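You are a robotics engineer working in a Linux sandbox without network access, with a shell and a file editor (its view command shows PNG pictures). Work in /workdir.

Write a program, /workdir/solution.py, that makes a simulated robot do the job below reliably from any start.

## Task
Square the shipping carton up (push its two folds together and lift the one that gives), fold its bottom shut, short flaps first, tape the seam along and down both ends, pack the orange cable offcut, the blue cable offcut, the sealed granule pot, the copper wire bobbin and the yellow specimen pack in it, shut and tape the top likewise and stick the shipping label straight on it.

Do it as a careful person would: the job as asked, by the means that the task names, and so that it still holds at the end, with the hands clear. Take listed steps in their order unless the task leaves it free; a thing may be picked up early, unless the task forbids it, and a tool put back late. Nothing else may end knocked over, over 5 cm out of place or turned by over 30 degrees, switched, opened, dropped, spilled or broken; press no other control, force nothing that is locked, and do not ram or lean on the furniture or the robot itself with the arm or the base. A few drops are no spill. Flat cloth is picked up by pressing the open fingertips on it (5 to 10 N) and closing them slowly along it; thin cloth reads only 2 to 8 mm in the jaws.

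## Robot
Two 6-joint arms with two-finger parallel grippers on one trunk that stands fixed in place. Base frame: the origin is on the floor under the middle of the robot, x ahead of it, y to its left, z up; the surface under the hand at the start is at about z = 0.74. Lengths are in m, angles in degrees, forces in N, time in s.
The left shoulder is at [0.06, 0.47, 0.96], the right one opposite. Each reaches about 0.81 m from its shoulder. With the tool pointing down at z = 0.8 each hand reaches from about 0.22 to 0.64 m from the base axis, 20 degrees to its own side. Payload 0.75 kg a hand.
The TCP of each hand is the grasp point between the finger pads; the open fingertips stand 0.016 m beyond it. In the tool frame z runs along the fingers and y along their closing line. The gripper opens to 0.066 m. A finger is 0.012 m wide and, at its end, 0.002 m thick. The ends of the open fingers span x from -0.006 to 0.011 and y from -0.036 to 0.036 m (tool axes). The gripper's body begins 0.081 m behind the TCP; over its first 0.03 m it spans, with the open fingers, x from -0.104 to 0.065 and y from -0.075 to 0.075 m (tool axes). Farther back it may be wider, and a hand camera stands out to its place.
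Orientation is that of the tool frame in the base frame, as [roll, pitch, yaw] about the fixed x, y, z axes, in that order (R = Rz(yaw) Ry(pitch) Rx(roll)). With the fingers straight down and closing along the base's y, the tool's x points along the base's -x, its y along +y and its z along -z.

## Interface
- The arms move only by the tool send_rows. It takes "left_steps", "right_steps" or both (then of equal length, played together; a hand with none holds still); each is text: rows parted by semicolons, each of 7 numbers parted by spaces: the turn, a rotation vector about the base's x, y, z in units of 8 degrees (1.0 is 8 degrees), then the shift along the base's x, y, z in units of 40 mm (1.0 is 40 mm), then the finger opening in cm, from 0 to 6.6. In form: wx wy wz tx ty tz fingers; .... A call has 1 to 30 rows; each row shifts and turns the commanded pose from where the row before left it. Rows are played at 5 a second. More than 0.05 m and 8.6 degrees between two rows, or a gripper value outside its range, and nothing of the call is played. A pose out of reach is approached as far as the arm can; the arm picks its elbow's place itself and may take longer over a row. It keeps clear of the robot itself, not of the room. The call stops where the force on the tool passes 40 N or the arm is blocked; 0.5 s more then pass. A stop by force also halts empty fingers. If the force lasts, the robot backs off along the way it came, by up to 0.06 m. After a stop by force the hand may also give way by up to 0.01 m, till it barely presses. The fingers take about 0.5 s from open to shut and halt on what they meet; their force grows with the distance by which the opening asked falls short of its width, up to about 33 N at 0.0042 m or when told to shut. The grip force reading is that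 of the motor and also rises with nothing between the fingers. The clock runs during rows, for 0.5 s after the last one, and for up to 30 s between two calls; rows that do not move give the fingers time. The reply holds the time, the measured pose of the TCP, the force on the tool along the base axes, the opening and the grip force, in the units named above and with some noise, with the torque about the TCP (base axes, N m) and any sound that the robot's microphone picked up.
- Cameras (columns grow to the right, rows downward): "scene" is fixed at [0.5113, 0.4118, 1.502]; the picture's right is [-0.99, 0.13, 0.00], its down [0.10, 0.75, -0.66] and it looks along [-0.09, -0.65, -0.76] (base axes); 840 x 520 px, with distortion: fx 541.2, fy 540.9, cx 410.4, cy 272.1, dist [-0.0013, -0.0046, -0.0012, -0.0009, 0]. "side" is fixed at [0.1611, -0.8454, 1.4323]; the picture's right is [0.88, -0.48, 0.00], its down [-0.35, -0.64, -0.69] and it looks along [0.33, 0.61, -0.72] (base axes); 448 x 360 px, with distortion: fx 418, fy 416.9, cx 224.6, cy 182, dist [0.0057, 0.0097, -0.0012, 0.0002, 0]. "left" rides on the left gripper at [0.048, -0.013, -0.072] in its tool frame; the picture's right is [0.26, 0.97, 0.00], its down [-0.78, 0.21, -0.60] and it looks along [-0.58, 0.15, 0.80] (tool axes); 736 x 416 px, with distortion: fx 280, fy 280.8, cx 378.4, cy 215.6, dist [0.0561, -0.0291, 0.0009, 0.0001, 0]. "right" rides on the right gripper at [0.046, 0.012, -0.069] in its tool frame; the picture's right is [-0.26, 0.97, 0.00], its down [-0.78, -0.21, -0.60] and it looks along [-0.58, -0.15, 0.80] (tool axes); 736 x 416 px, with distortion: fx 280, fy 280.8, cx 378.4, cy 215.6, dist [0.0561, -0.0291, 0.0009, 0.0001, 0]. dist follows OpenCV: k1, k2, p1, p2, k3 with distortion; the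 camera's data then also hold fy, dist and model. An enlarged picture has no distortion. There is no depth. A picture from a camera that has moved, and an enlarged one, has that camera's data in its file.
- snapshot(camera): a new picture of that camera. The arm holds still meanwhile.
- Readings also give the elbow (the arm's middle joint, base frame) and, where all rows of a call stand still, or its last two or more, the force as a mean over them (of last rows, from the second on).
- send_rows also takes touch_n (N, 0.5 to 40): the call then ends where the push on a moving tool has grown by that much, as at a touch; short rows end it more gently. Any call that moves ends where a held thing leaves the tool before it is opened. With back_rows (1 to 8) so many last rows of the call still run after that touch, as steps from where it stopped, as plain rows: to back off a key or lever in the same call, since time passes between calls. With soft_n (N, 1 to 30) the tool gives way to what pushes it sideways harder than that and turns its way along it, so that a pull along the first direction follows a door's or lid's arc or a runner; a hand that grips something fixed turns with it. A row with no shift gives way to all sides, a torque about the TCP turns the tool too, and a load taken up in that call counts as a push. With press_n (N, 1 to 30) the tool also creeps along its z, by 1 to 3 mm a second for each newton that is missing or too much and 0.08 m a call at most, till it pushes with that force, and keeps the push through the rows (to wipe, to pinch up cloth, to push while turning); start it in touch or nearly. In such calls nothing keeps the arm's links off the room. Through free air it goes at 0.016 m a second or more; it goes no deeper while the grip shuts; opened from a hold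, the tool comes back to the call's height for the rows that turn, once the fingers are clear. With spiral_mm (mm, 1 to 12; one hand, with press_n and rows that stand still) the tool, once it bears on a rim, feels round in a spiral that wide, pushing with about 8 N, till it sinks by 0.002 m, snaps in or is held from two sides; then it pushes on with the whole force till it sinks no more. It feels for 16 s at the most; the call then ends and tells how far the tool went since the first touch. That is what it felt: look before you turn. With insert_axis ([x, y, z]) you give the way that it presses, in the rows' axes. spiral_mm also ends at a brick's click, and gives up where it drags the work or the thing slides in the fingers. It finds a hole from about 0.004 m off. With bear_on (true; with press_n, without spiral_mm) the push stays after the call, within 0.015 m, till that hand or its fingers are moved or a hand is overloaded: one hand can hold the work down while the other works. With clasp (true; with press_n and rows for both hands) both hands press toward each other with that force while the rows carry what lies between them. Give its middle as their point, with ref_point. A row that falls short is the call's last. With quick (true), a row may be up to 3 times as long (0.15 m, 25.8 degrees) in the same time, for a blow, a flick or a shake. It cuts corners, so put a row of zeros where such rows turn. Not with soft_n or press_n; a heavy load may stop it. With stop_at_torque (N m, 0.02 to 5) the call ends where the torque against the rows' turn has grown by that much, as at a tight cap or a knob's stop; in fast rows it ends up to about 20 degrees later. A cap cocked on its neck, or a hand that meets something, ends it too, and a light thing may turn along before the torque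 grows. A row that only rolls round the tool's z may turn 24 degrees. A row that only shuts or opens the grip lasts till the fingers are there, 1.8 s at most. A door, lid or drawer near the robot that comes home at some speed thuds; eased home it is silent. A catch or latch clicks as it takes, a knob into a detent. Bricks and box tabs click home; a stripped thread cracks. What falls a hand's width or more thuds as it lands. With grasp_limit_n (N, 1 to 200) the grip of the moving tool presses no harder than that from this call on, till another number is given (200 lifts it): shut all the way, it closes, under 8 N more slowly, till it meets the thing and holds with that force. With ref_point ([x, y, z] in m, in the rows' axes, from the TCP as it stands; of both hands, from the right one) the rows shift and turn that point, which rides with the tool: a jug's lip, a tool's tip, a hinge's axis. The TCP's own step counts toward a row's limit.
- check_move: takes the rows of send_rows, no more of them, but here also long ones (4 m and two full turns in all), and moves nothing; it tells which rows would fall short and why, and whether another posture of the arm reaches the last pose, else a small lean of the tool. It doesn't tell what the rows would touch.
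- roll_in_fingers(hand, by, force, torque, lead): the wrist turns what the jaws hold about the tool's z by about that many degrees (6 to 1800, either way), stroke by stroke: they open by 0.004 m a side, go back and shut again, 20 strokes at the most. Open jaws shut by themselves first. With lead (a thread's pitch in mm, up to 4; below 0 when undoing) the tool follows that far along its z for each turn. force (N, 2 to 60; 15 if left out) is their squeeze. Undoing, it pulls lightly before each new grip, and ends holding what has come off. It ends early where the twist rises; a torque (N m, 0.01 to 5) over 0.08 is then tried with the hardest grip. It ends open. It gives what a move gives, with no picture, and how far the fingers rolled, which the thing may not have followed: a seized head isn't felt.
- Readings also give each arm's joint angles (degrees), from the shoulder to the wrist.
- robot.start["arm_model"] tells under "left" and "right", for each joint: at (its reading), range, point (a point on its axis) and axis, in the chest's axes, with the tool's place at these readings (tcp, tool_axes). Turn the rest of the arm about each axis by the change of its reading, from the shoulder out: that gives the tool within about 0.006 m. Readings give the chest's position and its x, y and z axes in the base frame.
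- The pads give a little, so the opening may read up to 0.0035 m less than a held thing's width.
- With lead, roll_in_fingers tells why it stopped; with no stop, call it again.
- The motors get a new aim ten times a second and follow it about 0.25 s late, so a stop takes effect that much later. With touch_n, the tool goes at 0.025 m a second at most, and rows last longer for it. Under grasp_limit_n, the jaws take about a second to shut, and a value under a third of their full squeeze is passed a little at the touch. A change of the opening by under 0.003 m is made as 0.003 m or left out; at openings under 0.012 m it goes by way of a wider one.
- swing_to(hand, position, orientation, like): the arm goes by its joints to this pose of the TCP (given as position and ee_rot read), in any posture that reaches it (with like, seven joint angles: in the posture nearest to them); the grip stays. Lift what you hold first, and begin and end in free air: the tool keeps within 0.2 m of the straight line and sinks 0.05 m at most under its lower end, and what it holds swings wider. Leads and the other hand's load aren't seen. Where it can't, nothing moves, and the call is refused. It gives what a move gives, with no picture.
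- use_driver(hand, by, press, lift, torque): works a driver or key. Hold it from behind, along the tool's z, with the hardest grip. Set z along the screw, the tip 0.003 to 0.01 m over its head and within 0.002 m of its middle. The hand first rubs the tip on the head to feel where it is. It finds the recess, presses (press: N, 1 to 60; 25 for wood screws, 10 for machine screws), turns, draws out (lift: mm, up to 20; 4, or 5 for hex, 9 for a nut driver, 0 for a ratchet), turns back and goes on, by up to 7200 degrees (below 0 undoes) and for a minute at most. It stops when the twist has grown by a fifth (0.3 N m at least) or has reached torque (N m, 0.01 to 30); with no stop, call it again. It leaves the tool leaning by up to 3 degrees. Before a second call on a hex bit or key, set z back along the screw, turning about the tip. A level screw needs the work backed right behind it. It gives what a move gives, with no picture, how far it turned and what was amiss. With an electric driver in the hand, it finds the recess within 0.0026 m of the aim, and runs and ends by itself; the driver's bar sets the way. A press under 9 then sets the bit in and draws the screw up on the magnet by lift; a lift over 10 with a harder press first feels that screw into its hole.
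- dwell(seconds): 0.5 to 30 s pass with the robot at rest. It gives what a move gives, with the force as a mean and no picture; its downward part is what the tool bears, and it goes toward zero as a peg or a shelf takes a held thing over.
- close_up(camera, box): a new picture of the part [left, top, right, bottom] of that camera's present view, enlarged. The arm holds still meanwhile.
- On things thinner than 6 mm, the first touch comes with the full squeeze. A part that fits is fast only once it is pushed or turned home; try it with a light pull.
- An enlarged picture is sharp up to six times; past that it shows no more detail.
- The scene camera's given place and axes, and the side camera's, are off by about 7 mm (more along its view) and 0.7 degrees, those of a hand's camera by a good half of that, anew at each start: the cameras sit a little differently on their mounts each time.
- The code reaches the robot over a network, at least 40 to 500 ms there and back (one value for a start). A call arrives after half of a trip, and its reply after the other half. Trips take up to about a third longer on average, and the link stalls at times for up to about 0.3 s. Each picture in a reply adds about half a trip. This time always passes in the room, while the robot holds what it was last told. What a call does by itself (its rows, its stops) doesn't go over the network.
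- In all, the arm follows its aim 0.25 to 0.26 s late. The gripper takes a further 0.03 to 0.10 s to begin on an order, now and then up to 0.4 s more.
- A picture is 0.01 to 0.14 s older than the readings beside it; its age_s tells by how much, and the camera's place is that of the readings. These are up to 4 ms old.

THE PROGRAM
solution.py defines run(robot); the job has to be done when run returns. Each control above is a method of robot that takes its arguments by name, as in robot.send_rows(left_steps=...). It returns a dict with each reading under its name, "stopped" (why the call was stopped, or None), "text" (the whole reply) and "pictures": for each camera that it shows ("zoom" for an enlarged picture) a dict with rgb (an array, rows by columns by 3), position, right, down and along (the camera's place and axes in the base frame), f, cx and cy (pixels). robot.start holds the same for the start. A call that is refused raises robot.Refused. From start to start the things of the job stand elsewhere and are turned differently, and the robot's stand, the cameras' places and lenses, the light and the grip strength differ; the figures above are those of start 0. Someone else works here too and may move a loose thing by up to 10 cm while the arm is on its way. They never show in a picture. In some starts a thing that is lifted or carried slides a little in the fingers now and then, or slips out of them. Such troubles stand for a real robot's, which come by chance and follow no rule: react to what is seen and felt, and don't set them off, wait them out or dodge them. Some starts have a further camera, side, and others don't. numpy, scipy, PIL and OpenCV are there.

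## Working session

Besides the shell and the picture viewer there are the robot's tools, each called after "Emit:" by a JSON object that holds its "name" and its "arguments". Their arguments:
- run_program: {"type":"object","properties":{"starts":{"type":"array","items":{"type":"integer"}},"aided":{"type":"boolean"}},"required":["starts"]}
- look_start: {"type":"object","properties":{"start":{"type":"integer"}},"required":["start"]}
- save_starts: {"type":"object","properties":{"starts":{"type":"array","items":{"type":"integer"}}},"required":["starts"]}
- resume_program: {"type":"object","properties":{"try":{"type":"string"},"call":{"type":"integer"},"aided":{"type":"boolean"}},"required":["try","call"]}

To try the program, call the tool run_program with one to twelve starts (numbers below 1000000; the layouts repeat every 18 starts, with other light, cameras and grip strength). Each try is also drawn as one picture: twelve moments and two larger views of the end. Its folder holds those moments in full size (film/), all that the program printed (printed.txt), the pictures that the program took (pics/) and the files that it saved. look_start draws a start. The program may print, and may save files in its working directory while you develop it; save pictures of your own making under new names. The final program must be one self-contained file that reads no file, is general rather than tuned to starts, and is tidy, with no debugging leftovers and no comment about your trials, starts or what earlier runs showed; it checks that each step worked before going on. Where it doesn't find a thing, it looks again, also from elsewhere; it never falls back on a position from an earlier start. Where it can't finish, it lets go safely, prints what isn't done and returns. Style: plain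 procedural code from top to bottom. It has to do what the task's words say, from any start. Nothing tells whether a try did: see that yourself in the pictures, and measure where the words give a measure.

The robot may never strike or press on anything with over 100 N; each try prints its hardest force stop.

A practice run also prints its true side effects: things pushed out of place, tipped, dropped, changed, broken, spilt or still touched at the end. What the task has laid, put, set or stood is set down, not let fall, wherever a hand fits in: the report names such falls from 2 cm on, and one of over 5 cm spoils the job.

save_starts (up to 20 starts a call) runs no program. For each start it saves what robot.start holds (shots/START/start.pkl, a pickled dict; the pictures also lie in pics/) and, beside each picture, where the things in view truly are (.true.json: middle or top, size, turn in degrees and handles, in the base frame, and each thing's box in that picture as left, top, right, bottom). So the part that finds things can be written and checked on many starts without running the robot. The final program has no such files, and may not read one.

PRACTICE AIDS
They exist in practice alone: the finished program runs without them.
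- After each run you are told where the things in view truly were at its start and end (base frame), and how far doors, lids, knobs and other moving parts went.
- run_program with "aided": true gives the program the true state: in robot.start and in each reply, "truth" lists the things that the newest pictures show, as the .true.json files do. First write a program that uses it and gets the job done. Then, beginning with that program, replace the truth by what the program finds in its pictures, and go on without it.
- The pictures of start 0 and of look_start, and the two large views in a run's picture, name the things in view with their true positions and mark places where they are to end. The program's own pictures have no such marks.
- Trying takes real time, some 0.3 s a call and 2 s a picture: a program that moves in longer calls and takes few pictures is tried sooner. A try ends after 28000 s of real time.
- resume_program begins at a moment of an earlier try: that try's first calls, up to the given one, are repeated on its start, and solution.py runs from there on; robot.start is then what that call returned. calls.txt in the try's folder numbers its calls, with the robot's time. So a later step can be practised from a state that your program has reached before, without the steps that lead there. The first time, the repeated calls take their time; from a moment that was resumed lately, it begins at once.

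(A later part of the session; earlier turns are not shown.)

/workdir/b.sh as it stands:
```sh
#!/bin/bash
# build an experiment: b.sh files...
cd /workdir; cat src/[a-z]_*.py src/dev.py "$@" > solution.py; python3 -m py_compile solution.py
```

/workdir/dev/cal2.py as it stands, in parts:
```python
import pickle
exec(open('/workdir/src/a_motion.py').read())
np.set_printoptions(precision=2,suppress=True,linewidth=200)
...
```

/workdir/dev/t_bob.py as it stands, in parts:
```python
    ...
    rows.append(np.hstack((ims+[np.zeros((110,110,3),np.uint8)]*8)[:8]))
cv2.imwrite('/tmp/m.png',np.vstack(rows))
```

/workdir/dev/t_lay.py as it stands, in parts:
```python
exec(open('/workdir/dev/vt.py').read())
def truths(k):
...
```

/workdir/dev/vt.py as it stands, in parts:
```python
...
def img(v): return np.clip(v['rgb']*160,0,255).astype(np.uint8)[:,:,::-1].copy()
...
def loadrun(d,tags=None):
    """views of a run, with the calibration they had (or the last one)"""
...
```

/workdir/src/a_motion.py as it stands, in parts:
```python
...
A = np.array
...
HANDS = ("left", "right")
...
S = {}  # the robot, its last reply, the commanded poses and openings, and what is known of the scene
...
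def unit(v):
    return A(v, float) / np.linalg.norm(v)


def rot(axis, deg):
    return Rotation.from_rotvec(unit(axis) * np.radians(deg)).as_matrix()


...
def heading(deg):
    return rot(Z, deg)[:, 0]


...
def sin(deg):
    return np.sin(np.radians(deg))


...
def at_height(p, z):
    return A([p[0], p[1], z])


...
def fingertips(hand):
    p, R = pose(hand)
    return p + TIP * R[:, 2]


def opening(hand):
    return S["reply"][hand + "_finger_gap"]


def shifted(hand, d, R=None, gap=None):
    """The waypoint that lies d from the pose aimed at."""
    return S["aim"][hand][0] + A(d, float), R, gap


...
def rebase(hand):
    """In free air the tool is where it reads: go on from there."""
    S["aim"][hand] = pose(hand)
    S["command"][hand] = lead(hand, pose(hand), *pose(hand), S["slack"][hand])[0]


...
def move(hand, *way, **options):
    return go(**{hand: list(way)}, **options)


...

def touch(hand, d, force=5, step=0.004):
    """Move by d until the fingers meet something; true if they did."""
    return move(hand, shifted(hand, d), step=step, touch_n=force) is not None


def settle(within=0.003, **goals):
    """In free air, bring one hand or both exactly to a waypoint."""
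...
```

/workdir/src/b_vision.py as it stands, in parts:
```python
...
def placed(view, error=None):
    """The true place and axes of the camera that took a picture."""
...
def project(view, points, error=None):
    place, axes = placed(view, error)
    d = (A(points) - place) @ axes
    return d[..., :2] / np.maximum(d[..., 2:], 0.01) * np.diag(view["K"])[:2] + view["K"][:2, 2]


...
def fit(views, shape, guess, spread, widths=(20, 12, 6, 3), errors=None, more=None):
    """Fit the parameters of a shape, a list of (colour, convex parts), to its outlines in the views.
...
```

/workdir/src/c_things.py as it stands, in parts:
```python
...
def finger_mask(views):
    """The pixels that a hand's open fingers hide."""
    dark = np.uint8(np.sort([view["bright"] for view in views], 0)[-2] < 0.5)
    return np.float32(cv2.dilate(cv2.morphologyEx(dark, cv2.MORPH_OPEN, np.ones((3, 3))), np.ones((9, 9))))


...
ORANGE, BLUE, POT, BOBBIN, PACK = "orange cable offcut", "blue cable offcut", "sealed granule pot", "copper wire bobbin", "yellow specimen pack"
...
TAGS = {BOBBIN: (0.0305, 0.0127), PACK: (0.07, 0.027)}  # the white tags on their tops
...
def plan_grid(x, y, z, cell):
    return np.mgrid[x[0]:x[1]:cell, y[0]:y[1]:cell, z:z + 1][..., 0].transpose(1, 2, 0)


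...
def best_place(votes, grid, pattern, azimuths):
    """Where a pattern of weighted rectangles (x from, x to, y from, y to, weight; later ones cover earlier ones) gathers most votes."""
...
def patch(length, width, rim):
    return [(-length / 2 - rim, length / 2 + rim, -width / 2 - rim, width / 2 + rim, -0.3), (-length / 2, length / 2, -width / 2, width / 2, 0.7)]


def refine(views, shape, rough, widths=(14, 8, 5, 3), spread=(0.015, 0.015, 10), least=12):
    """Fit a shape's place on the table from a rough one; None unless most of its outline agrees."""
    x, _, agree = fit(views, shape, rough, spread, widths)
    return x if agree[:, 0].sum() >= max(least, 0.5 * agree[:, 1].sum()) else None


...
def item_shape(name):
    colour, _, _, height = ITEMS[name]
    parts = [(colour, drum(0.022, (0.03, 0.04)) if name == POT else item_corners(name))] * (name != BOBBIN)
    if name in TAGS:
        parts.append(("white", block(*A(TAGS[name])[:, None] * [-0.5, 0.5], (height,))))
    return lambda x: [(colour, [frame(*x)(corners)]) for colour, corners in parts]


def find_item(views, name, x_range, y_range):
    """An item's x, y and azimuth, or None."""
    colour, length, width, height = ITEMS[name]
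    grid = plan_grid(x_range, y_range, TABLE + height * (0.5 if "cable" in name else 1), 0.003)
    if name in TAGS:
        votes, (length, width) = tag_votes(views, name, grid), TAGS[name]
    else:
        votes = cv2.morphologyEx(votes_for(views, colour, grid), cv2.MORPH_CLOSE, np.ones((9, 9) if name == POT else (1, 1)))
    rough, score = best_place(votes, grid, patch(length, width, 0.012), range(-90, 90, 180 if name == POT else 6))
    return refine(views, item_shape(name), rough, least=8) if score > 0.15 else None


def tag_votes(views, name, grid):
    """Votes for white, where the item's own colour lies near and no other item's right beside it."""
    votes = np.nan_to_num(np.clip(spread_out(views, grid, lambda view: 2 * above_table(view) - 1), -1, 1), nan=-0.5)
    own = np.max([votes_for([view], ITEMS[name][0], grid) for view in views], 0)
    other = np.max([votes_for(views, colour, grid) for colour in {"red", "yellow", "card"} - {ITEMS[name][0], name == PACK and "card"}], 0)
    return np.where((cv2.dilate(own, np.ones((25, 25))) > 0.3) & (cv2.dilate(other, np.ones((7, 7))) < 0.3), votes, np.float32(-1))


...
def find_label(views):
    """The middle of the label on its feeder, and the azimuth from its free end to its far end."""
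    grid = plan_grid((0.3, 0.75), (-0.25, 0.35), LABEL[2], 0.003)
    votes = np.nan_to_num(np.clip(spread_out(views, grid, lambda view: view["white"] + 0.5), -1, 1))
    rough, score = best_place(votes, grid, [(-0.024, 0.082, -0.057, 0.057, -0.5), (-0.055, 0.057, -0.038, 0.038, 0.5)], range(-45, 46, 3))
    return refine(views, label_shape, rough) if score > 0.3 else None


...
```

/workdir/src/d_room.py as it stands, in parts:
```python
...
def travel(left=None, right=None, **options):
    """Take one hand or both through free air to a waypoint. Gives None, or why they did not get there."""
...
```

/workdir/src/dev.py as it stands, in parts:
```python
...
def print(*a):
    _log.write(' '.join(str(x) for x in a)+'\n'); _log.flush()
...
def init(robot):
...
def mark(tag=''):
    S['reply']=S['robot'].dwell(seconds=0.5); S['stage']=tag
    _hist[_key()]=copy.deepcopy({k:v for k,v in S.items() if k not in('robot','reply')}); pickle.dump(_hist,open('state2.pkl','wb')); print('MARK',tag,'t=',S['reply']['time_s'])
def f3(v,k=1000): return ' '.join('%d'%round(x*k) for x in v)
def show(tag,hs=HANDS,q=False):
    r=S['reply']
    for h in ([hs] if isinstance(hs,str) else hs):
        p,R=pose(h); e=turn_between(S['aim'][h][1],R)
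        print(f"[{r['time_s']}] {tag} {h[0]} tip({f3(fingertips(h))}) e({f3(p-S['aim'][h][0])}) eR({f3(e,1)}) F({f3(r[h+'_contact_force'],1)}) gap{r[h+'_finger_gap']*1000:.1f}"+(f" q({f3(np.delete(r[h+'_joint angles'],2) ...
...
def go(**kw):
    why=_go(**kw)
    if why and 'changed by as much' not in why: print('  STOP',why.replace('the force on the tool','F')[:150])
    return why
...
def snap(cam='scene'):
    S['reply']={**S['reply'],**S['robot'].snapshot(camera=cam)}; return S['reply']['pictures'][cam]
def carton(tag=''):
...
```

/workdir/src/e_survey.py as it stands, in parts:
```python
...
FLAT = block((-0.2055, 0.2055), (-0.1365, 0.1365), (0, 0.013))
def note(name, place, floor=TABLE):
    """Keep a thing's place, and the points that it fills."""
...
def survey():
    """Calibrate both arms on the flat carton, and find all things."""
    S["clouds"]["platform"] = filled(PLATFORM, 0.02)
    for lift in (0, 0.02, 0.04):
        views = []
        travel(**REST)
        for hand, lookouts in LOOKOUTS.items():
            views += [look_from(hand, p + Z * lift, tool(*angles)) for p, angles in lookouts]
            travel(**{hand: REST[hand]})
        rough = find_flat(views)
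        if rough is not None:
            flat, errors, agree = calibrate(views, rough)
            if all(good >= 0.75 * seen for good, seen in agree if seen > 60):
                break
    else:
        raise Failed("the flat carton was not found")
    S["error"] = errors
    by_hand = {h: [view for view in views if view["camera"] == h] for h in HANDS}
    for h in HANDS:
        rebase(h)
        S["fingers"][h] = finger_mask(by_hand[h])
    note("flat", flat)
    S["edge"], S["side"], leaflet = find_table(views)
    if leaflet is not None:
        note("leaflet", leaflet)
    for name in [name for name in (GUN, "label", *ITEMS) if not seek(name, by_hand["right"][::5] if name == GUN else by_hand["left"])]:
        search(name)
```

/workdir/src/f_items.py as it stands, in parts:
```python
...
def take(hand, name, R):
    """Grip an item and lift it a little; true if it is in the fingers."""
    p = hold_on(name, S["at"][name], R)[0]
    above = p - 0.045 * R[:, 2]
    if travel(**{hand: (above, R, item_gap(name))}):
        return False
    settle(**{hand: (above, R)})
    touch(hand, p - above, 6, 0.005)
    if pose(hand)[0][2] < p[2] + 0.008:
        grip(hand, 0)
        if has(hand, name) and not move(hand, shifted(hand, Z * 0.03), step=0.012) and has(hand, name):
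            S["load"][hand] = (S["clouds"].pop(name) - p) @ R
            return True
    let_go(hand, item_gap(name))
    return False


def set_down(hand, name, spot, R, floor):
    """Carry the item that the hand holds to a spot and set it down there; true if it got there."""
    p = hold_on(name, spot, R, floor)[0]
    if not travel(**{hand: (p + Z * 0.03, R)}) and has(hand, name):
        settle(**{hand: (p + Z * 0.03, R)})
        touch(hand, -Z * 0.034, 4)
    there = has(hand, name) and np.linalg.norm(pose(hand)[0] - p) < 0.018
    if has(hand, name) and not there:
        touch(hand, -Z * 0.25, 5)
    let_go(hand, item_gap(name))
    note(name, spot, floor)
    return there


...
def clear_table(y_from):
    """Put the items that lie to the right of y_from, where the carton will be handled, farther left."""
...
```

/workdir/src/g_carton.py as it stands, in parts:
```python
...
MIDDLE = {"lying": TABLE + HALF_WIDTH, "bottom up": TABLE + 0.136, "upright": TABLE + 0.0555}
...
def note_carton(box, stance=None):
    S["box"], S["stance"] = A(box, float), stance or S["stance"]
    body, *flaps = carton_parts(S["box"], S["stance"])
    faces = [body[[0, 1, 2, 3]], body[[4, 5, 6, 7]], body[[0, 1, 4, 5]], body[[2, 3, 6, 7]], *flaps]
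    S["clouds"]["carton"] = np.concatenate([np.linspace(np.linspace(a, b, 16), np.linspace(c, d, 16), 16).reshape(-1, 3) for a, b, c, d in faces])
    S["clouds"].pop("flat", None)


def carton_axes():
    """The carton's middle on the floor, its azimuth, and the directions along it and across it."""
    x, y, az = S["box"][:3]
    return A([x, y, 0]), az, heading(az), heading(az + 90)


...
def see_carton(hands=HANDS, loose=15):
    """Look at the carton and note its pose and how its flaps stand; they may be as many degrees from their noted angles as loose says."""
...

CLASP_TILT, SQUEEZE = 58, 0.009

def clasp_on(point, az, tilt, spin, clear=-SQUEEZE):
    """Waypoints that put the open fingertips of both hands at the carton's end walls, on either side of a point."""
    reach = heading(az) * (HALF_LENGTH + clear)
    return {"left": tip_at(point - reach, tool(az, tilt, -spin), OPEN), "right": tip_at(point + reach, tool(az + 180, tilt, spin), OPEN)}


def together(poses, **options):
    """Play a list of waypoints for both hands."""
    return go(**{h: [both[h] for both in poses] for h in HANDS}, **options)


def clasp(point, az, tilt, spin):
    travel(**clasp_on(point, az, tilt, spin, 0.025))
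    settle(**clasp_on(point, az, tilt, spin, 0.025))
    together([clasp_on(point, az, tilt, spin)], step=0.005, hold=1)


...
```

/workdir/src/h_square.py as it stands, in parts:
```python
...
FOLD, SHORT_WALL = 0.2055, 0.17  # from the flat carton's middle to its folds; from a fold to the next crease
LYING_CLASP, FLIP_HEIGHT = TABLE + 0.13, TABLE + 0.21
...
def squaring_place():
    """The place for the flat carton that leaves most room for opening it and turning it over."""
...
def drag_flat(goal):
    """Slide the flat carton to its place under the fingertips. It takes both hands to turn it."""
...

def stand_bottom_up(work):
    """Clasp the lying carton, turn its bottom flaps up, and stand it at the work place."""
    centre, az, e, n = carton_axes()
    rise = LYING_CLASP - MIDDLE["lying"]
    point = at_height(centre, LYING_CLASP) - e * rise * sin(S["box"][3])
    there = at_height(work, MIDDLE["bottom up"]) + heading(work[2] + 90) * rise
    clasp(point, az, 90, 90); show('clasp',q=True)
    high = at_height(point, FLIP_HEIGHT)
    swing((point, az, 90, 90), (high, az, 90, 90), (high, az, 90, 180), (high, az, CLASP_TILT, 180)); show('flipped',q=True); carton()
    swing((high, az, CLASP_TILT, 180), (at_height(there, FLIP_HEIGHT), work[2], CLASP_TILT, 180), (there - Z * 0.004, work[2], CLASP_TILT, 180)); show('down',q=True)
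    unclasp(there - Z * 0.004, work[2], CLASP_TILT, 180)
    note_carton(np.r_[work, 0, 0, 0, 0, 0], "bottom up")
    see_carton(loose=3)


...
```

```bash
cd /workdir && python3 - <<'EOF'
s=open('src/h_square.py').read()
a=s.index('def stand_bottom_up')
s=s[:a]+'''def stand_bottom_up():
    """Clasp the lying carton and turn its bottom flaps up."""
    centre, az, e, n = carton_axes()
    rise = LYING_CLASP - MIDDLE["lying"]
    point = at_height(centre, LYING_CLASP) - e * rise * sin(S["box"][3])
    place = A([work_place()[0], centre[1], az])
    there = at_height(place, MIDDLE["bottom up"] - 0.003) + n * rise
    high = at_height(point, FLIP_HEIGHT)
    carry((point, az, 90, 90), (high, az, 90, 90), (high, az, 90, 180), (at_height(there, FLIP_HEIGHT), az, CLASP_TILT, 180), (there, az, CLASP_TILT, 180))
    note_carton(np.r_[place, 0, 0, 0, 0, 0], "bottom up")
    see_carton(loose=3)


def work_place():
    return A([np.clip(S["edge"] + 0.115, 0.35, 0.385), -0.17, -47])


def carry_to(place):
    """Clasp the standing carton and put it at another place."""
    z = MIDDLE[S["stance"]] + 0.01
    carry(*[(at_height(at, z + lift), at[2], CLASP_TILT, 0) for at, lift in ((S["box"], 0), (S["box"], 0.025), (place, 0.025), (place, -0.003))])
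    note_carton(np.r_[place, S["box"][3:]])
    see_carton(loose=8)
'''
open('src/h_square.py','w').write(s)
s=open('src/g_carton.py').read()
a=s.index('def clasp(')
s=s[:a]+'''def carry(*keys):
    """Clasp the carton at the first of some poses, each given as for clasp_on, carry it through the others and let go."""
    rows = [np.r_[key] for key in keys]
    way = [k for a, b in zip(rows, rows[1:]) for k in np.linspace(a, b, int(np.abs((b - a) / [0.01, 0.01, 0.01, 2, 3, 5]).max()) + 2)[1:]]
    travel(**clasp_on(*keys[0], 0.025))
    settle(**clasp_on(*keys[0], 0.025))
    together([clasp_on(*keys[0])], step=0.005, hold=1); show('clasp',q=True)
    together([clasp_on(k[:3], *k[3:]) for k in way], hold=1); show('carried',q=True)
    together([clasp_on(*keys[-1], 0.03)], step=0.006)
    for h in HANDS:
        rebase(h)
'''
s=s.replace('CLASP_TILT, SQUEEZE = 58, 0.009','CLASP_TILT, SQUEEZE = 40, 0.009')
open('src/g_carton.py','w').write(s)
d=open('src/dev.py').read()
d+='''
def wrapf(name,after=None):
    f=globals()[name]
    def g(*a,**k):
        S['tag']=name if name!='survey' else 'survey'; t=time.process_time(); r=f(*a,**k)
        if after: after(a,r)
        return r
    globals()[name]=g
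def _box(a,r): print('  BOX',S['stance'],f3(S['box'][:2]),f3(S['box'][2:],1),'agree %.2f'%S['agreement']); carton()
def _flat(a,r):
    t=S_TRUTH.get('shipping carton'); print('  FLAT',f3(S['at']['flat'][:2]),'%.1f'%S['at']['flat'][2],'true',f3((A(t['centre'])+0.085*heading(t['yaw']))[:2]) if t else '',t and t['yaw'])
def _surv(a,r): print('  SURVEY edge %.3f side %.3f'%(S['edge'],S['side']),' '.join('%s(%s %d)'%(n.split()[0][:3],f3(v[:2]),v[2]) for n,v in S['at'].items())); _flat(0,0)
wrapf('see_carton',_box); wrapf('see_flat',_flat); wrapf('survey',_surv); wrapf('search',lambda a,r:print('  searched',a[0]))
wrapf('take',lambda a,r:print('  [%d] take'%S['reply']['time_s'],a[0],a[1][:10],r,'tilt %d'%np.degrees(np.arccos(-a[2][2,2])),'gap %.1f'%(opening(a[0])*1e3)))
wrapf('set_down',lambda a,r:print('  set',a[0],f3(a[2][:2]),'%d'%a[2][2],r)); wrapf('move_item')
def stages(robot,steps):
    init(robot); names=[n for n,_ in steps]; first=names.index(S['stage'])+1 if S.get('stage') in names else 0
    for n,f in steps[first:]:
        try: f()
        except Failed as e: print('FAILED',n,e); snap('scene'); return
        mark(n)
'''
open('src/dev.py','w').write(d)
EOF
cat > dev/s1.py <<'EOF'
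def plan(): S['goal']=squaring_place(); print('goal',S['goal']); clear_table(max(0.03,S['goal'][1]+FOLD+0.14))
STEPS=[('survey',survey),('cleared',plan),('dragged',lambda:drag_flat(S['goal'])),('opened',open_flat),('stood',stand_bottom_up),('atwork',lambda:carry_to(work_place()))]
def run(robot): stages(robot,STEPS)
EOF
./b.sh dev/s1.py
```

```text
(no output)
```

Emit:
{"name": "run_program", "arguments": {"starts": [18,21,31], "aided": true}}

```text
start 18: the program crashed; ended at 225 s after 135 calls; force stops 0; side effects: ship bobbin is still touched; picture: runs/047_start18/film.png
truly, at the start (base frame, m): shipping carton middle [0.481, -0.288, 0.742], turned -113.0 degrees; orange cable offcut middle [0.377, -0.091, 0.754], turned 2.0 degrees; shipping carton inside top [0.44, -0.271, 0.828], turned -113.0 degrees; blue cable offcut middle [0.392, -0.041, 0.752], turned 3.0 degrees; sealed granule pot middle [0.384, 0.129, 0.76], turned 117.0 degrees; copper wire bobbin middle [0.349, 0.033, 0.758], turned -153.0 degrees; yellow specimen pack middle [0.56, 0.094, 0.754], turned -129.0 degrees; shipping label middle [0.56, -0.05, 0.815], turned -90.0 degrees; shipping carton front bottom flap middle [0.395, -0.252, 0.742], turned to 0.0 degrees (shut 90.0, open 0.0); shipping carton left bottom flap middle [0.412, -0.221, 0.749], turned to 0.0 degrees (shut 90.0, open 0.0); shipping carton back bottom flap middle [0.329, -0.409, 0.752], turned to 0.0 degrees (shut 90.0, open 0.0); shipping carton left wall middle [0.495, -0.256, 0.749], turned to 2.0 degrees (shut 90.0, open 0.0); shipping carton back wall middle [0.415, -0.445, 0.752], turned to 178.0 degrees (shut 90.0, open 0.0); shipping carton right bottom flap middle [0.319,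 -0.442, 0.745], turned to -0.0 degrees (shut 90.0, open 0.0); shipping carton right wall middle [0.402, -0.477, 0.745], turned to 2.0 degrees (shut 90.0, open 0.0); shipping carton front top flap middle [0.568, -0.325, 0.742], turned to 0.0 degrees (shut 90.0, open 0.0)
truly, at the end (base frame, m): shipping carton middle [0.481, -0.288, 0.742], turned -113.0 degrees; orange cable offcut middle [0.377, -0.091, 0.754], turned 2.0 degrees; shipping carton inside top [0.44, -0.271, 0.828], turned -113.0 degrees; blue cable offcut middle [0.392, -0.041, 0.752], turned 3.0 degrees; sealed granule pot middle [0.384, 0.129, 0.76], turned 117.0 degrees; copper wire bobbin middle [0.369, 0.285, 0.784], turned -154.0 degrees; yellow specimen pack middle [0.56, 0.094, 0.754], turned -129.0 degrees; shipping label middle [0.56, -0.05, 0.815], turned -90.0 degrees; shipping carton right bottom flap middle [0.319, -0.442, 0.745], turned to -0.0 degrees (shut 90.0, open 0.0); shipping carton back bottom flap middle [0.329, -0.409, 0.752], turned to 0.0 degrees (shut 90.0, open 0.0); shipping carton right wall middle [0.402, -0.477, 0.745], turned to 2.0 degrees (shut 90.0, open 0.0); shipping carton back wall middle [0.415, -0.445, 0.752], turned to 178.0 degrees (shut 90.0, open 0.0); shipping carton right top flap middle [0.485, -0.512, 0.745], turned to -0.0 degrees (shut 90.0, open 0.0); label feeder middle [0.586, -0.05, 0.777], turned -90.0 degrees; shipping carton back top flap middle [0.502, -0.481, 0.752], turned to 0.0 degrees (shut 90.0, open 0.0); red tape gun middle [0.46, -0.729, 0.769], turned 15.0 degrees
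truly, parts that move: shipping carton front bottom flap turns from 90 (shut) to 0 (open) degrees: 0 at the start, 0 to 0 on the way, 0 at the end; shipping carton left bottom flap turns from 90 (shut) to 0 (open) degrees: 0 at the start, 0 to 0 on the way, 0 at the end; shipping carton back bottom flap turns from 90 (shut) to 0 (open) degrees: 0 at the start, 0 to 0 on the way, 0 at the end; shipping carton left wall turns from 90 (shut) to 0 (open) degrees: 2 at the start, 2 to 2 on the way, 2 at the end; shipping carton back wall turns from 90 (shut) to 0 (open) degrees: 178 at the start, 178 to 178 on the way, 178 at the end; shipping carton right bottom flap turns from 90 (shut) to 0 (open) degrees: -0 at the start, -0 to -0 on the way, -0 at the end; shipping carton right wall turns from 90 (shut) to 0 (open) degrees: 2 at the start, 2 to 2 on the way, 2 at the end; shipping carton front top flap turns from 90 (shut) to 0 (open) degrees: 0 at the start, 0 to 0 on the way, 0 at the end
solution.py:1268: RuntimeWarning: invalid value encountered in arccos
  wrapf('take',lambda a,r:print('  [%d] take'%S['reply']['time_s'],a[0],a[1][:10],r,'tilt %d'%np.degrees(np.arccos(-a[2][2,2])),'gap %.1f'%(opening(a[0])*1e3)))
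Traceback (most recent call last):
  File "solution.py", line 1278, in run
    def run(robot): stages(robot,STEPS)
                    ~~~~~~^^^^^^^^^^^^^
  File "solution.py", line 1273, in stages
    try: f()
         ~^^
  File "solution.py", line 1276, in plan
    def plan(): S['goal']=squaring_place(); print('goal',S['goal']); clear_table(max(0.03,S['goal'][1]+FOLD+0.14))
                                                                     ~~~~~~~~~~~^^^^^^^^^^^^^^^^^^^^^^^^^^^^^^^^^^
  File "solution.py", line 941, in clear_table
    if move_item("left", name, free_spots(name, (0.38, 0.3), (y_from + 0.02, S["side"] - 0.03))):
       ~~~~~~~~~^^^^^^^^^^^^^^^^^^^^^^^^^^^^^^^^^^^^^^^^^^^^^^^^^^^^^^^^^^^^^^^^^^^^^^^^^^^^^^^^
  File "solution.py", line 1259, in g
    S['tag']=name if name!='survey' else 'survey'; t=time.process_time(); r=f(*a,**k)
                                                                            ~^^^^^^^^
  File "solution.py", line 900, in move_item
    if np.linalg.norm((now - was) * [1, 1, 0.001]) < 0.012 and take(hand, name, rot(Z, now[2] - was[2]) @ R):
                                                               ~~~~^^^^^^^^^^^^^^^^^^^^^^^^^^^^^^^^^^^^^^^^^
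  File "solution.py", line 1260, in g
    if after: after(a,r)
              ~~~~~^^^^^
  File "solution.py", line 1268, in <lambda>
    wrapf('take',lambda a,r:print('  [%d] take'%S['reply']['time_s'],a[0],a[1][:10],r,'tilt %d'%np.degrees(np.arccos(-a[2][2,2])),'gap %.1f'%(opening(a[0])*1e3)))
                                                                                      ~~~~~~~~~^~~~~~~~~~~~~~~~~~~~~~~~~~~~~~~~~~
ValueError: cannot convert float NaN to integer

start 21: the program ran to its end; ended at 326 s after 172 calls; force stops 0; side effects: none; picture: runs/047_start21/film.png
truly, at the start (base frame, m): shipping carton middle [0.362, -0.08, 0.742], turned -89.0 degrees; orange cable offcut middle [0.452, 0.087, 0.754], turned 176.0 degrees; shipping carton inside top [0.317, -0.08, 0.828], turned -89.0 degrees; blue cable offcut middle [0.359, 0.176, 0.752], turned 23.0 degrees; sealed granule pot middle [0.311, 0.283, 0.76], turned 16.0 degrees; copper wire bobbin middle [0.636, 0.252, 0.758], turned 179.0 degrees; yellow specimen pack middle [0.434, 0.341, 0.754], turned 131.0 degrees; shipping label middle [0.594, 0.145, 0.815], turned -104.0 degrees; shipping carton left wall middle [0.362, -0.045, 0.749], turned to 2.0 degrees (shut 90.0, open 0.0); shipping carton left bottom flap middle [0.272, -0.046, 0.749], turned to 0.0 degrees (shut 90.0, open 0.0); shipping carton left top flap middle [0.452, -0.044, 0.749], turned to 0.0 degrees (shut 90.0, open 0.0); shipping carton front bottom flap middle [0.268, -0.081, 0.742], turned to 0.0 degrees (shut 90.0, open 0.0); shipping carton front top flap middle [0.456, -0.079, 0.742], turned to 0.0 degrees (shut 90.0, open 0.0); shipping carton back wall middle [0.364, -0.25, 0.752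], turned to 178.0 degrees (shut 90.0, open 0.0); shipping carton back bottom flap middle [0.27, -0.251, 0.752], turned to 0.0 degrees (shut 90.0, open 0.0); shipping carton back top flap middle [0.457, -0.249, 0.752], turned to 0.0 degrees (shut 90.0, open 0.0)
truly, at the end (base frame, m): shipping carton middle [0.362, -0.08, 0.742], turned -89.0 degrees; orange cable offcut middle [0.39, 0.404, 0.754], turned -156.0 degrees; shipping carton inside top [0.317, -0.08, 0.828], turned -89.0 degrees; blue cable offcut middle [0.359, 0.176, 0.752], turned 23.0 degrees; sealed granule pot middle [0.311, 0.283, 0.76], turned 16.0 degrees; copper wire bobbin middle [0.636, 0.252, 0.758], turned 179.0 degrees; yellow specimen pack middle [0.434, 0.341, 0.754], turned 131.0 degrees; shipping label middle [0.594, 0.145, 0.815], turned -104.0 degrees; shipping carton right bottom flap middle [0.274, -0.286, 0.745], turned to -0.0 degrees (shut 90.0, open 0.0); shipping carton right wall middle [0.364, -0.285, 0.745], turned to 2.0 degrees (shut 90.0, open 0.0); shipping carton back bottom flap middle [0.27, -0.251, 0.752], turned to 0.0 degrees (shut 90.0, open 0.0)
truly, parts that move: shipping carton left wall turns from 90 (shut) to 0 (open) degrees: 2 at the start, 2 to 2 on the way, 2 at the end; shipping carton left bottom flap turns from 90 (shut) to 0 (open) degrees: 0 at the start, 0 to 0 on the way, 0 at the end; shipping carton left top flap turns from 90 (shut) to 0 (open) degrees: 0 at the start, 0 to 0 on the way, 0 at the end; shipping carton front bottom flap turns from 90 (shut) to 0 (open) degrees: 0 at the start, 0 to 0 on the way, 0 at the end; shipping carton front top flap turns from 90 (shut) to 0 (open) degrees: 0 at the start, 0 to 0 on the way, 0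 at the end; shipping carton back wall turns from 90 (shut) to 0 (open) degrees: 178 at the start, 178 to 178 on the way, 178 at the end; shipping carton back bottom flap turns from 90 (shut) to 0 (open) degrees: 0 at the start, 0 to 0 on the way, 0 at the end; shipping carton back top flap turns from 90 (shut) to 0 (open) degrees: 0 at the start, 0 to 0 on the way, 0 at the end

start 31: the program crashed; ended at 295 s after 135 calls; force stops 0; side effects: ship blue is still touched; picture: runs/047_start31/film.png
truly, at the start (base frame, m): shipping carton middle [0.252, -0.233, 0.742], turned -84.0 degrees; orange cable offcut middle [0.283, -0.049, 0.754], turned 163.0 degrees; shipping carton inside top [0.208, -0.237, 0.828], turned -84.0 degrees; blue cable offcut middle [0.274, 0.023, 0.752], turned -3.0 degrees; sealed granule pot middle [0.345, 0.084, 0.76], turned -93.0 degrees; copper wire bobbin middle [0.372, 0.156, 0.758], turned 124.0 degrees; yellow specimen pack middle [0.521, 0.168, 0.754], turned 126.0 degrees; shipping label middle [0.481, 0.005, 0.815], turned -105.0 degrees; label feeder middle [0.506, -0.001, 0.777], turned -105.0 degrees; shipping carton back top flap middle [0.362, -0.393, 0.752], turned to 0.0 degrees (shut 90.0, open 0.0); shipping carton back wall middle [0.269, -0.402, 0.752], turned to 178.0 degrees (shut 90.0, open 0.0); shipping carton right top flap middle [0.362, -0.428, 0.745], turned to -0.0 degrees (shut 90.0, open 0.0); shipping carton right wall middle [0.272, -0.437, 0.745], turned to 2.0 degrees (shut 90.0, open 0.0); shipping carton front top flap middle [0.346, -0.224, 0.742], turned to 0.0 degrees (shut 90.0, open 0.0); shipping carton left top flap middle [0.338, -0.189, 0.749], turned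 to 0.0 degrees (shut 90.0, open 0.0); leaflet middle [0.601, -0.331, 0.873], turned -88.0 degrees
truly, at the end (base frame, m): orange cable offcut middle [0.283, -0.049, 0.754], turned 163.0 degrees; shipping carton inside top [0.208, -0.237, 0.828], turned -84.0 degrees; blue cable offcut middle [0.374, 0.317, 0.779], turned -2.0 degrees; sealed granule pot middle [0.334, 0.361, 0.76], turned -67.0 degrees; copper wire bobbin middle [0.374, 0.245, 0.758], turned 131.0 degrees; yellow specimen pack middle [0.521, 0.168, 0.754], turned 126.0 degrees; shipping label middle [0.481, 0.005, 0.815], turned -105.0 degrees; label feeder middle [0.506, -0.001, 0.777], turned -105.0 degrees; shipping carton right wall middle [0.272, -0.437, 0.745], turned to 2.0 degrees (shut 90.0, open 0.0); shipping carton back wall middle [0.269, -0.402, 0.752], turned to 178.0 degrees (shut 90.0, open 0.0); shipping carton right bottom flap middle [0.183, -0.446, 0.745], turned to -0.0 degrees (shut 90.0, open 0.0); shipping carton back bottom flap middle [0.175, -0.411, 0.752], turned to 0.0 degrees (shut 90.0, open 0.0); shipping carton right top flap middle [0.362, -0.428, 0.745], turned to -0.0 degrees (shut 90.0, open 0.0); red tape gun middle [0.403, -0.664, 0.769], turned -11.0 degrees; shipping carton back top flap middle [0.362, -0.393, 0.752], turned to 0.0 degrees (shut 90.0, open 0.0); spindle tube middle [0.4, 0.75, 0.788], turned -90.0 degrees
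truly, parts that move: shipping carton back top flap turns from 90 (shut) to 0 (open) degrees: 0 at the start, 0 to 0 on the way, 0 at the end; shipping carton back wall turns from 90 (shut) to 0 (open) degrees: 178 at the start, 178 to 178 on the way, 178 at the end; shipping carton right top flap turns from 90 (shut) to 0 (open) degrees: -0 at the start, -0 to -0 on the way, -0 at the end; shipping carton right wall turns from 90 (shut) to 0 (open) degrees: 2 at the start, 2 to 2 on the way, 2 at the end; shipping carton front top flap turns from 90 (shut) to 0 (open) degrees: 0 at the start, 0 to 0 on the way, 0 at the end; shipping carton left top flap turns from 90 (shut) to 0 (open) degrees: 0 at the start, 0 to 0 on the way, 0 at the end; shipping carton right bottom flap turns from 90 (shut) to 0 (open) degrees: -0 at the start, -0 to -0 on the way, -0 at the end; shipping carton back bottom flap turns from 90 (shut) to 0 (open) degrees: 0 at the start, 0 to 0 on the way, 0 at the end
solution.py:1268: RuntimeWarning: invalid value encountered in arccos
  wrapf('take',lambda a,r:print('  [%d] take'%S['reply']['time_s'],a[0],a[1][:10],r,'tilt %d'%np.degrees(np.arccos(-a[2][2,2])),'gap %.1f'%(opening(a[0])*1e3)))
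Traceback (most recent call last):
  File "solution.py", line 1278, in run
    def run(robot): stages(robot,STEPS)
                    ~~~~~~^^^^^^^^^^^^^
  File "solution.py", line 1273, in stages
    try: f()
         ~^^
  File "solution.py", line 1276, in plan
    def plan(): S['goal']=squaring_place(); print('goal',S['goal']); clear_table(max(0.03,S['goal'][1]+FOLD+0.14))
                                                                     ~~~~~~~~~~~^^^^^^^^^^^^^^^^^^^^^^^^^^^^^^^^^^
  File "solution.py", line 941, in clear_table
    if move_item("left", name, free_spots(name, (0.38, 0.3), (y_from + 0.02, S["side"] - 0.03))):
       ~~~~~~~~~^^^^^^^^^^^^^^^^^^^^^^^^^^^^^^^^^^^^^^^^^^^^^^^^^^^^^^^^^^^^^^^^^^^^^^^^^^^^^^^^
  File "solution.py", line 1259, in g
    S['tag']=name if name!='survey' else 'survey'; t=time.process_time(); r=f(*a,**k)
                                                                            ~^^^^^^^^
  File "solution.py", line 900, in move_item
    if np.linalg.norm((now - was) * [1, 1, 0.001]) < 0.012 and take(hand, name, rot(Z, now[2] - was[2]) @ R):
                                                               ~~~~^^^^^^^^^^^^^^^^^^^^^^^^^^^^^^^^^^^^^^^^^
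  File "solution.py", line 1260, in g
    if after: after(a,r)
              ~~~~~^^^^^
  File "solution.py", line 1268, in <lambda>
    wrapf('take',lambda a,r:print('  [%d] take'%S['reply']['time_s'],a[0],a[1][:10],r,'tilt %d'%np.degrees(np.arccos(-a[2][2,2])),'gap %.1f'%(opening(a[0])*1e3)))
                                                                                      ~~~~~~~~~^~~~~~~~~~~~~~~~~~~~~~~~~~~~~~~~~~
ValueError: cannot convert float NaN to integer
```

```bash
cd /workdir && python3 - <<'EOF'
d=open('src/dev.py').read()
d=d.replace("np.arccos(-a[2][2,2])","np.arccos(min(1,-a[2][2,2]))").replace("        except Failed as e: print('FAILED',n,e); snap('scene'); return\n","        except Failed as e: print('FAILED',n,e); snap('scene'); return\n        except Exception: print('CRASH',traceback.format_exc()[-700:]); return\n")
open('src/dev.py','w').write(d)
EOF
for s in 21 31; do echo "== $s"; cut -c1-200 runs/047_start$s/log.txt; done
```

```text
== 21
  searched copper wire bobbin
  SURVEY edge 0.254 side 0.544 fla(363 -167 -89) tap(484 -521 0) lab(592 141 -13) ora(453 83 -3) blu(361 172 22) sea(313 278 -90) yel(434 337 40) cop(554 122 76)
  FLAT 363 -167 -89.8 true 363 -165 -89.0
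MARK survey t= 163.6
goal [  0.35  -0.28 -90.  ]
  [175] take left orange cab False tilt 0 gap 44.0
  [187] take left orange cab True tilt 10 gap 28.9
  set left 384 406 24 False
  searched orange cable offcut
  [219] take left orange cab True tilt 0 gap 27.4
  set left 384 406 25 False
  searched orange cable offcut
  [248] take left orange cab True tilt 0 gap 27.4
  set left 384 406 24 False
  searched orange cable offcut
  [277] take left orange cab True tilt 0 gap 27.8
  set left 384 406 24 False
  searched orange cable offcut
  [306] take left orange cab True tilt 0 gap 27.4
  set left 384 406 24 False
  searched orange cable offcut
FAILED cleared the orange cable offcut could not be moved
== 31
  SURVEY edge 0.182 side 0.404 fla(265 -316 -84) lea(518 -324 0) tap(310 -660 -10) lab(483 4 -14) ora(285 -51 -17) blu(276 21 -2) sea(345 84 -89) cop(373 155 -55) yel(523 168 36)
  FLAT 265 -316 -84.8 true 261 -318 -84.0
MARK survey t= 211.4
goal [  0.32  -0.36 -90.  ]
  [225] take left blue cable False tilt 0 gap 40.1
  [243] take left blue cable True tilt 0 gap 23.8
  set left 372 310 -4 False
  searched blue cable offcut
  [271] take left blue cable True tilt 0 gap 23.2
  set left 372 310 -3 False
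  searched blue cable offcut
```

```bash
cd /workdir && ls runs/047_start21/pics | wc -l; ls runs/047_start21; sed -n '1,6p;58,82p' runs/047_start21/calls.txt | cut -c1-170
```

```text
98
calls.txt
film
film.png
log.txt
looks.pkl
pics
printed.txt
solution.py
state2.pkl
1 3.7 s send_rows
2 6.5 s send_rows
3 6.8 s snapshot
4 13.8 s send_rows
5 14.8 s send_rows
6 15.0 s snapshot
58 138.0 s snapshot
59 144.4 s send_rows
60 144.7 s snapshot
61 146.9 s send_rows
62 151.2 s send_rows
63 153.4 s send_rows
64 153.7 s snapshot
65 155.1 s send_rows
66 157.1 s send_rows
67 157.3 s snapshot
68 158.7 s send_rows
69 161.7 s send_rows
70 162.0 s snapshot
71 163.6 s dwell
72 166.8 s send_rows
73 167.1 s snapshot
74 168.8 s send_rows
75 169.7 s send_rows
76 171.9 s send_rows
77 173.5 s send_rows
78 175.1 s send_rows
79 176.3 s send_rows
80 176.6 s snapshot
81 178.7 s send_rows
82 178.9 s snapshot
```

```bash
cd /workdir && ls runs/047_start21/pics | sed -n '1,24p' | tr '\n' ' '; sed -n '1,57p' runs/047_start21/calls.txt | awk '{printf "%s%s ",$2,($4=="snapshot"?"*":"")}'; echo; cat > /tmp/b.py <<'EOF'
exec(open('/workdir/dev/vt.py').read())
V=loadrun('047_start21'); S['error']=pickle.load(open('/workdir/runs/047_start21/looks.pkl','rb'))[-1]['error']
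W=[v for v in V if v['camera']=='left'][:6]; S['fingers']['left']=finger_mask(W); c=A([0.636,0.252,0.776])
ims=[]
for v in W+[v for v in V if v['camera']=='left'][6:9]:
    p=project(v,c); d=np.linalg.norm(placed(v)[0]-c); s=0.06*280/d; M=A([[45/s,0,45-p[0]*45/s],[0,45/s,45-p[1]*45/s]]); ims.append(cv2.warpAffine(img(v),M,(90,90),flags=cv2.INTER_CUBIC))
cv2.imwrite('/tmp/m.png',np.hstack(ims))
grid=plan_grid((0.2,0.8),(-0.45,0.6),0.776,0.003); votes=tag_votes(W,BOBBIN,grid); r=best_place(votes,grid,patch(*TAGS[BOBBIN],0.012),range(-90,90,6)); print(r, fit(W,item_shape(BOBBIN),r[0],(0.015,0.015,10),(14,8,5,3)))
EOF
python3 /tmp/b.py
```

```text
000_left.json 000_left.png 000_right.json 000_right.png 000_scene.json 000_scene.png 000_side.json 000_side.png 004_right.json 004_right.png 008_right.json 008_right.png 012_right.json 012_right.png 015_right.json 015_right.png 017_right.json 017_right.png 021_right.json 021_right.png 024_left.json 024_left.png 027_left.json 027_left.png 3.7 6.5 6.8* 13.8 14.8 15.0* 22.1 24.1 24.4* 28.9 29.2* 33.0 33.2* 40.2 41.2 41.5* 43.2 45.2 45.5* 47.6 47.9* 53.3 53.5* 60.5 61.7 62.0* 65.7 65.9* 72.1 72.4* 74.4 76.8 79.6 79.9* 86.1 86.3* 93.3 95.7 96.0* 100.6 100.8* 104.6 104.9* 111.9 112.8 113.1* 115.1 117.3 117.6* 119.9 120.2* 125.7 126.0* 133.0 133.9 134.2* 137.8 
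(array([0.59, 0.18, 0.  ]), np.float32(0.7737805)) (array([ 0.59,  0.19, -1.18]), array([0.  , 0.  , 8.45]), array([[ 2,  8],
       [ 0,  4],
       [ 0,  0],
       [ 4, 12],
       [ 0,  0],
       [ 4,  6]]))
```

View /tmp/m.png

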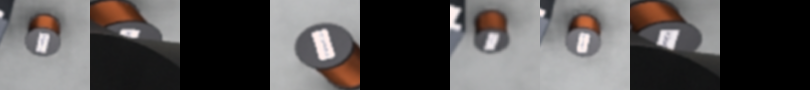

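```bash
cd /workdir && python3 - <<'EOF'
s=open('src/c_things.py').read()
s=s.replace('''    rough, score = best_place(votes, grid, patch(length, width, 0.012), range(-90, 90, 180 if name == POT else 6))
    return refine(views, item_shape(name), rough, least=8) if score > 0.15 else None
''','''    if "label" in S["at"]:
        votes[(np.abs((grid - at_height(S["at"]["label"], 0)) @ rot(Z, S["at"]["label"][2]) - X * 0.015)[..., :2] < (0.075, 0.062)).all(2)] = -1
    for _ in range(4):
        rough, score = best_place(votes, grid, patch(length, width, 0.012), range(-90, 90, 180 if name == POT else 6))
        place = refine(views, item_shape(name), rough, least=8, share=0.7 if name == BOBBIN else 0.55) if score > 0.15 else None
        if place is not None:
            return place
        votes[np.linalg.norm(grid[..., :2] - rough[:2], axis=2) < 0.025] = -1
    return None
''')
s=s.replace('''def refine(views, shape, rough, widths=(14, 8, 5, 3), spread=(0.015, 0.015, 10), least=12):''','''def refine(views, shape, rough, least=12, share=0.5):''').replace('fit(views, shape, rough, spread, widths)','fit(views, shape, rough, (0.015, 0.015, 10), (14, 8, 5, 3))').replace('max(least, 0.5 * agree','max(least, share * agree')
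open('src/c_things.py','w').write(s)
s=open('src/e_survey.py').read()
s=s.replace('''            if all(good >= 0.75 * seen for good, seen in agree if seen > 60):''','''            print('  agree',f3(agree[:,0]/(agree[:,1]+1),100),f3(agree[:,1],1))
            if all(sum(good > max(30, 0.75 * seen) for good, seen in half) >= 3 for half in np.split(agree, 2)):''')
open('src/e_survey.py','w').write(s)
s=open('src/a_motion.py').read()
s=s.replace('''def touch(hand, d, force=5, step=0.004):
    """Move by d until the fingers meet something; true if they did."""
    return move(hand, shifted(hand, d), step=step, touch_n=force) is not None
''','''def touch(hand, d, force=8):
    """Move by d until the fingers meet something; true if they did. The joints' friction is taken up first, lest it pass for a touch."""
    end = shifted(hand, d)
    return bool(move(hand, shifted(hand, unit(d) * 0.006), step=0.003) or move(hand, end, step=0.004, touch_n=force))
''')
open('src/a_motion.py','w').write(s)
s=open('src/f_items.py').read()
s=s.replace("touch(hand, p - above, 6, 0.005)","touch(hand, p - above, 12)").replace("touch(hand, -Z * 0.034, 4)","touch(hand, -Z * 0.033, 12)").replace("touch(hand, -Z * 0.25, 5)","touch(hand, -Z * 0.25, 12)")
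open('src/f_items.py','w').write(s)
d=open('src/dev.py').read()
d=d.replace("def stages(","wrapf('touch',lambda a,r:r and print('    touched',a[0],f3(fingertips(a[0])),'F',f3(S['reply'][a[0]+'_contact_force'],1)))\ndef stages(")
open('src/dev.py','w').write(d)
EOF
sed -i 's/^reset()//' /tmp/b.py; cat >> /tmp/b.py <<'EOF'
note('label',find_label(W)); print(find_item(W,BOBBIN,(0.2,0.8),(-0.45,0.6)))
EOF
python3 /tmp/b.py | tail -1; python3 dev/t_find.py 045_start18 045_start25 045_start28 | grep -c NONE; ./b.sh dev/s1.py
```

```text
[ 0.63  0.25 -9.06]
0
```

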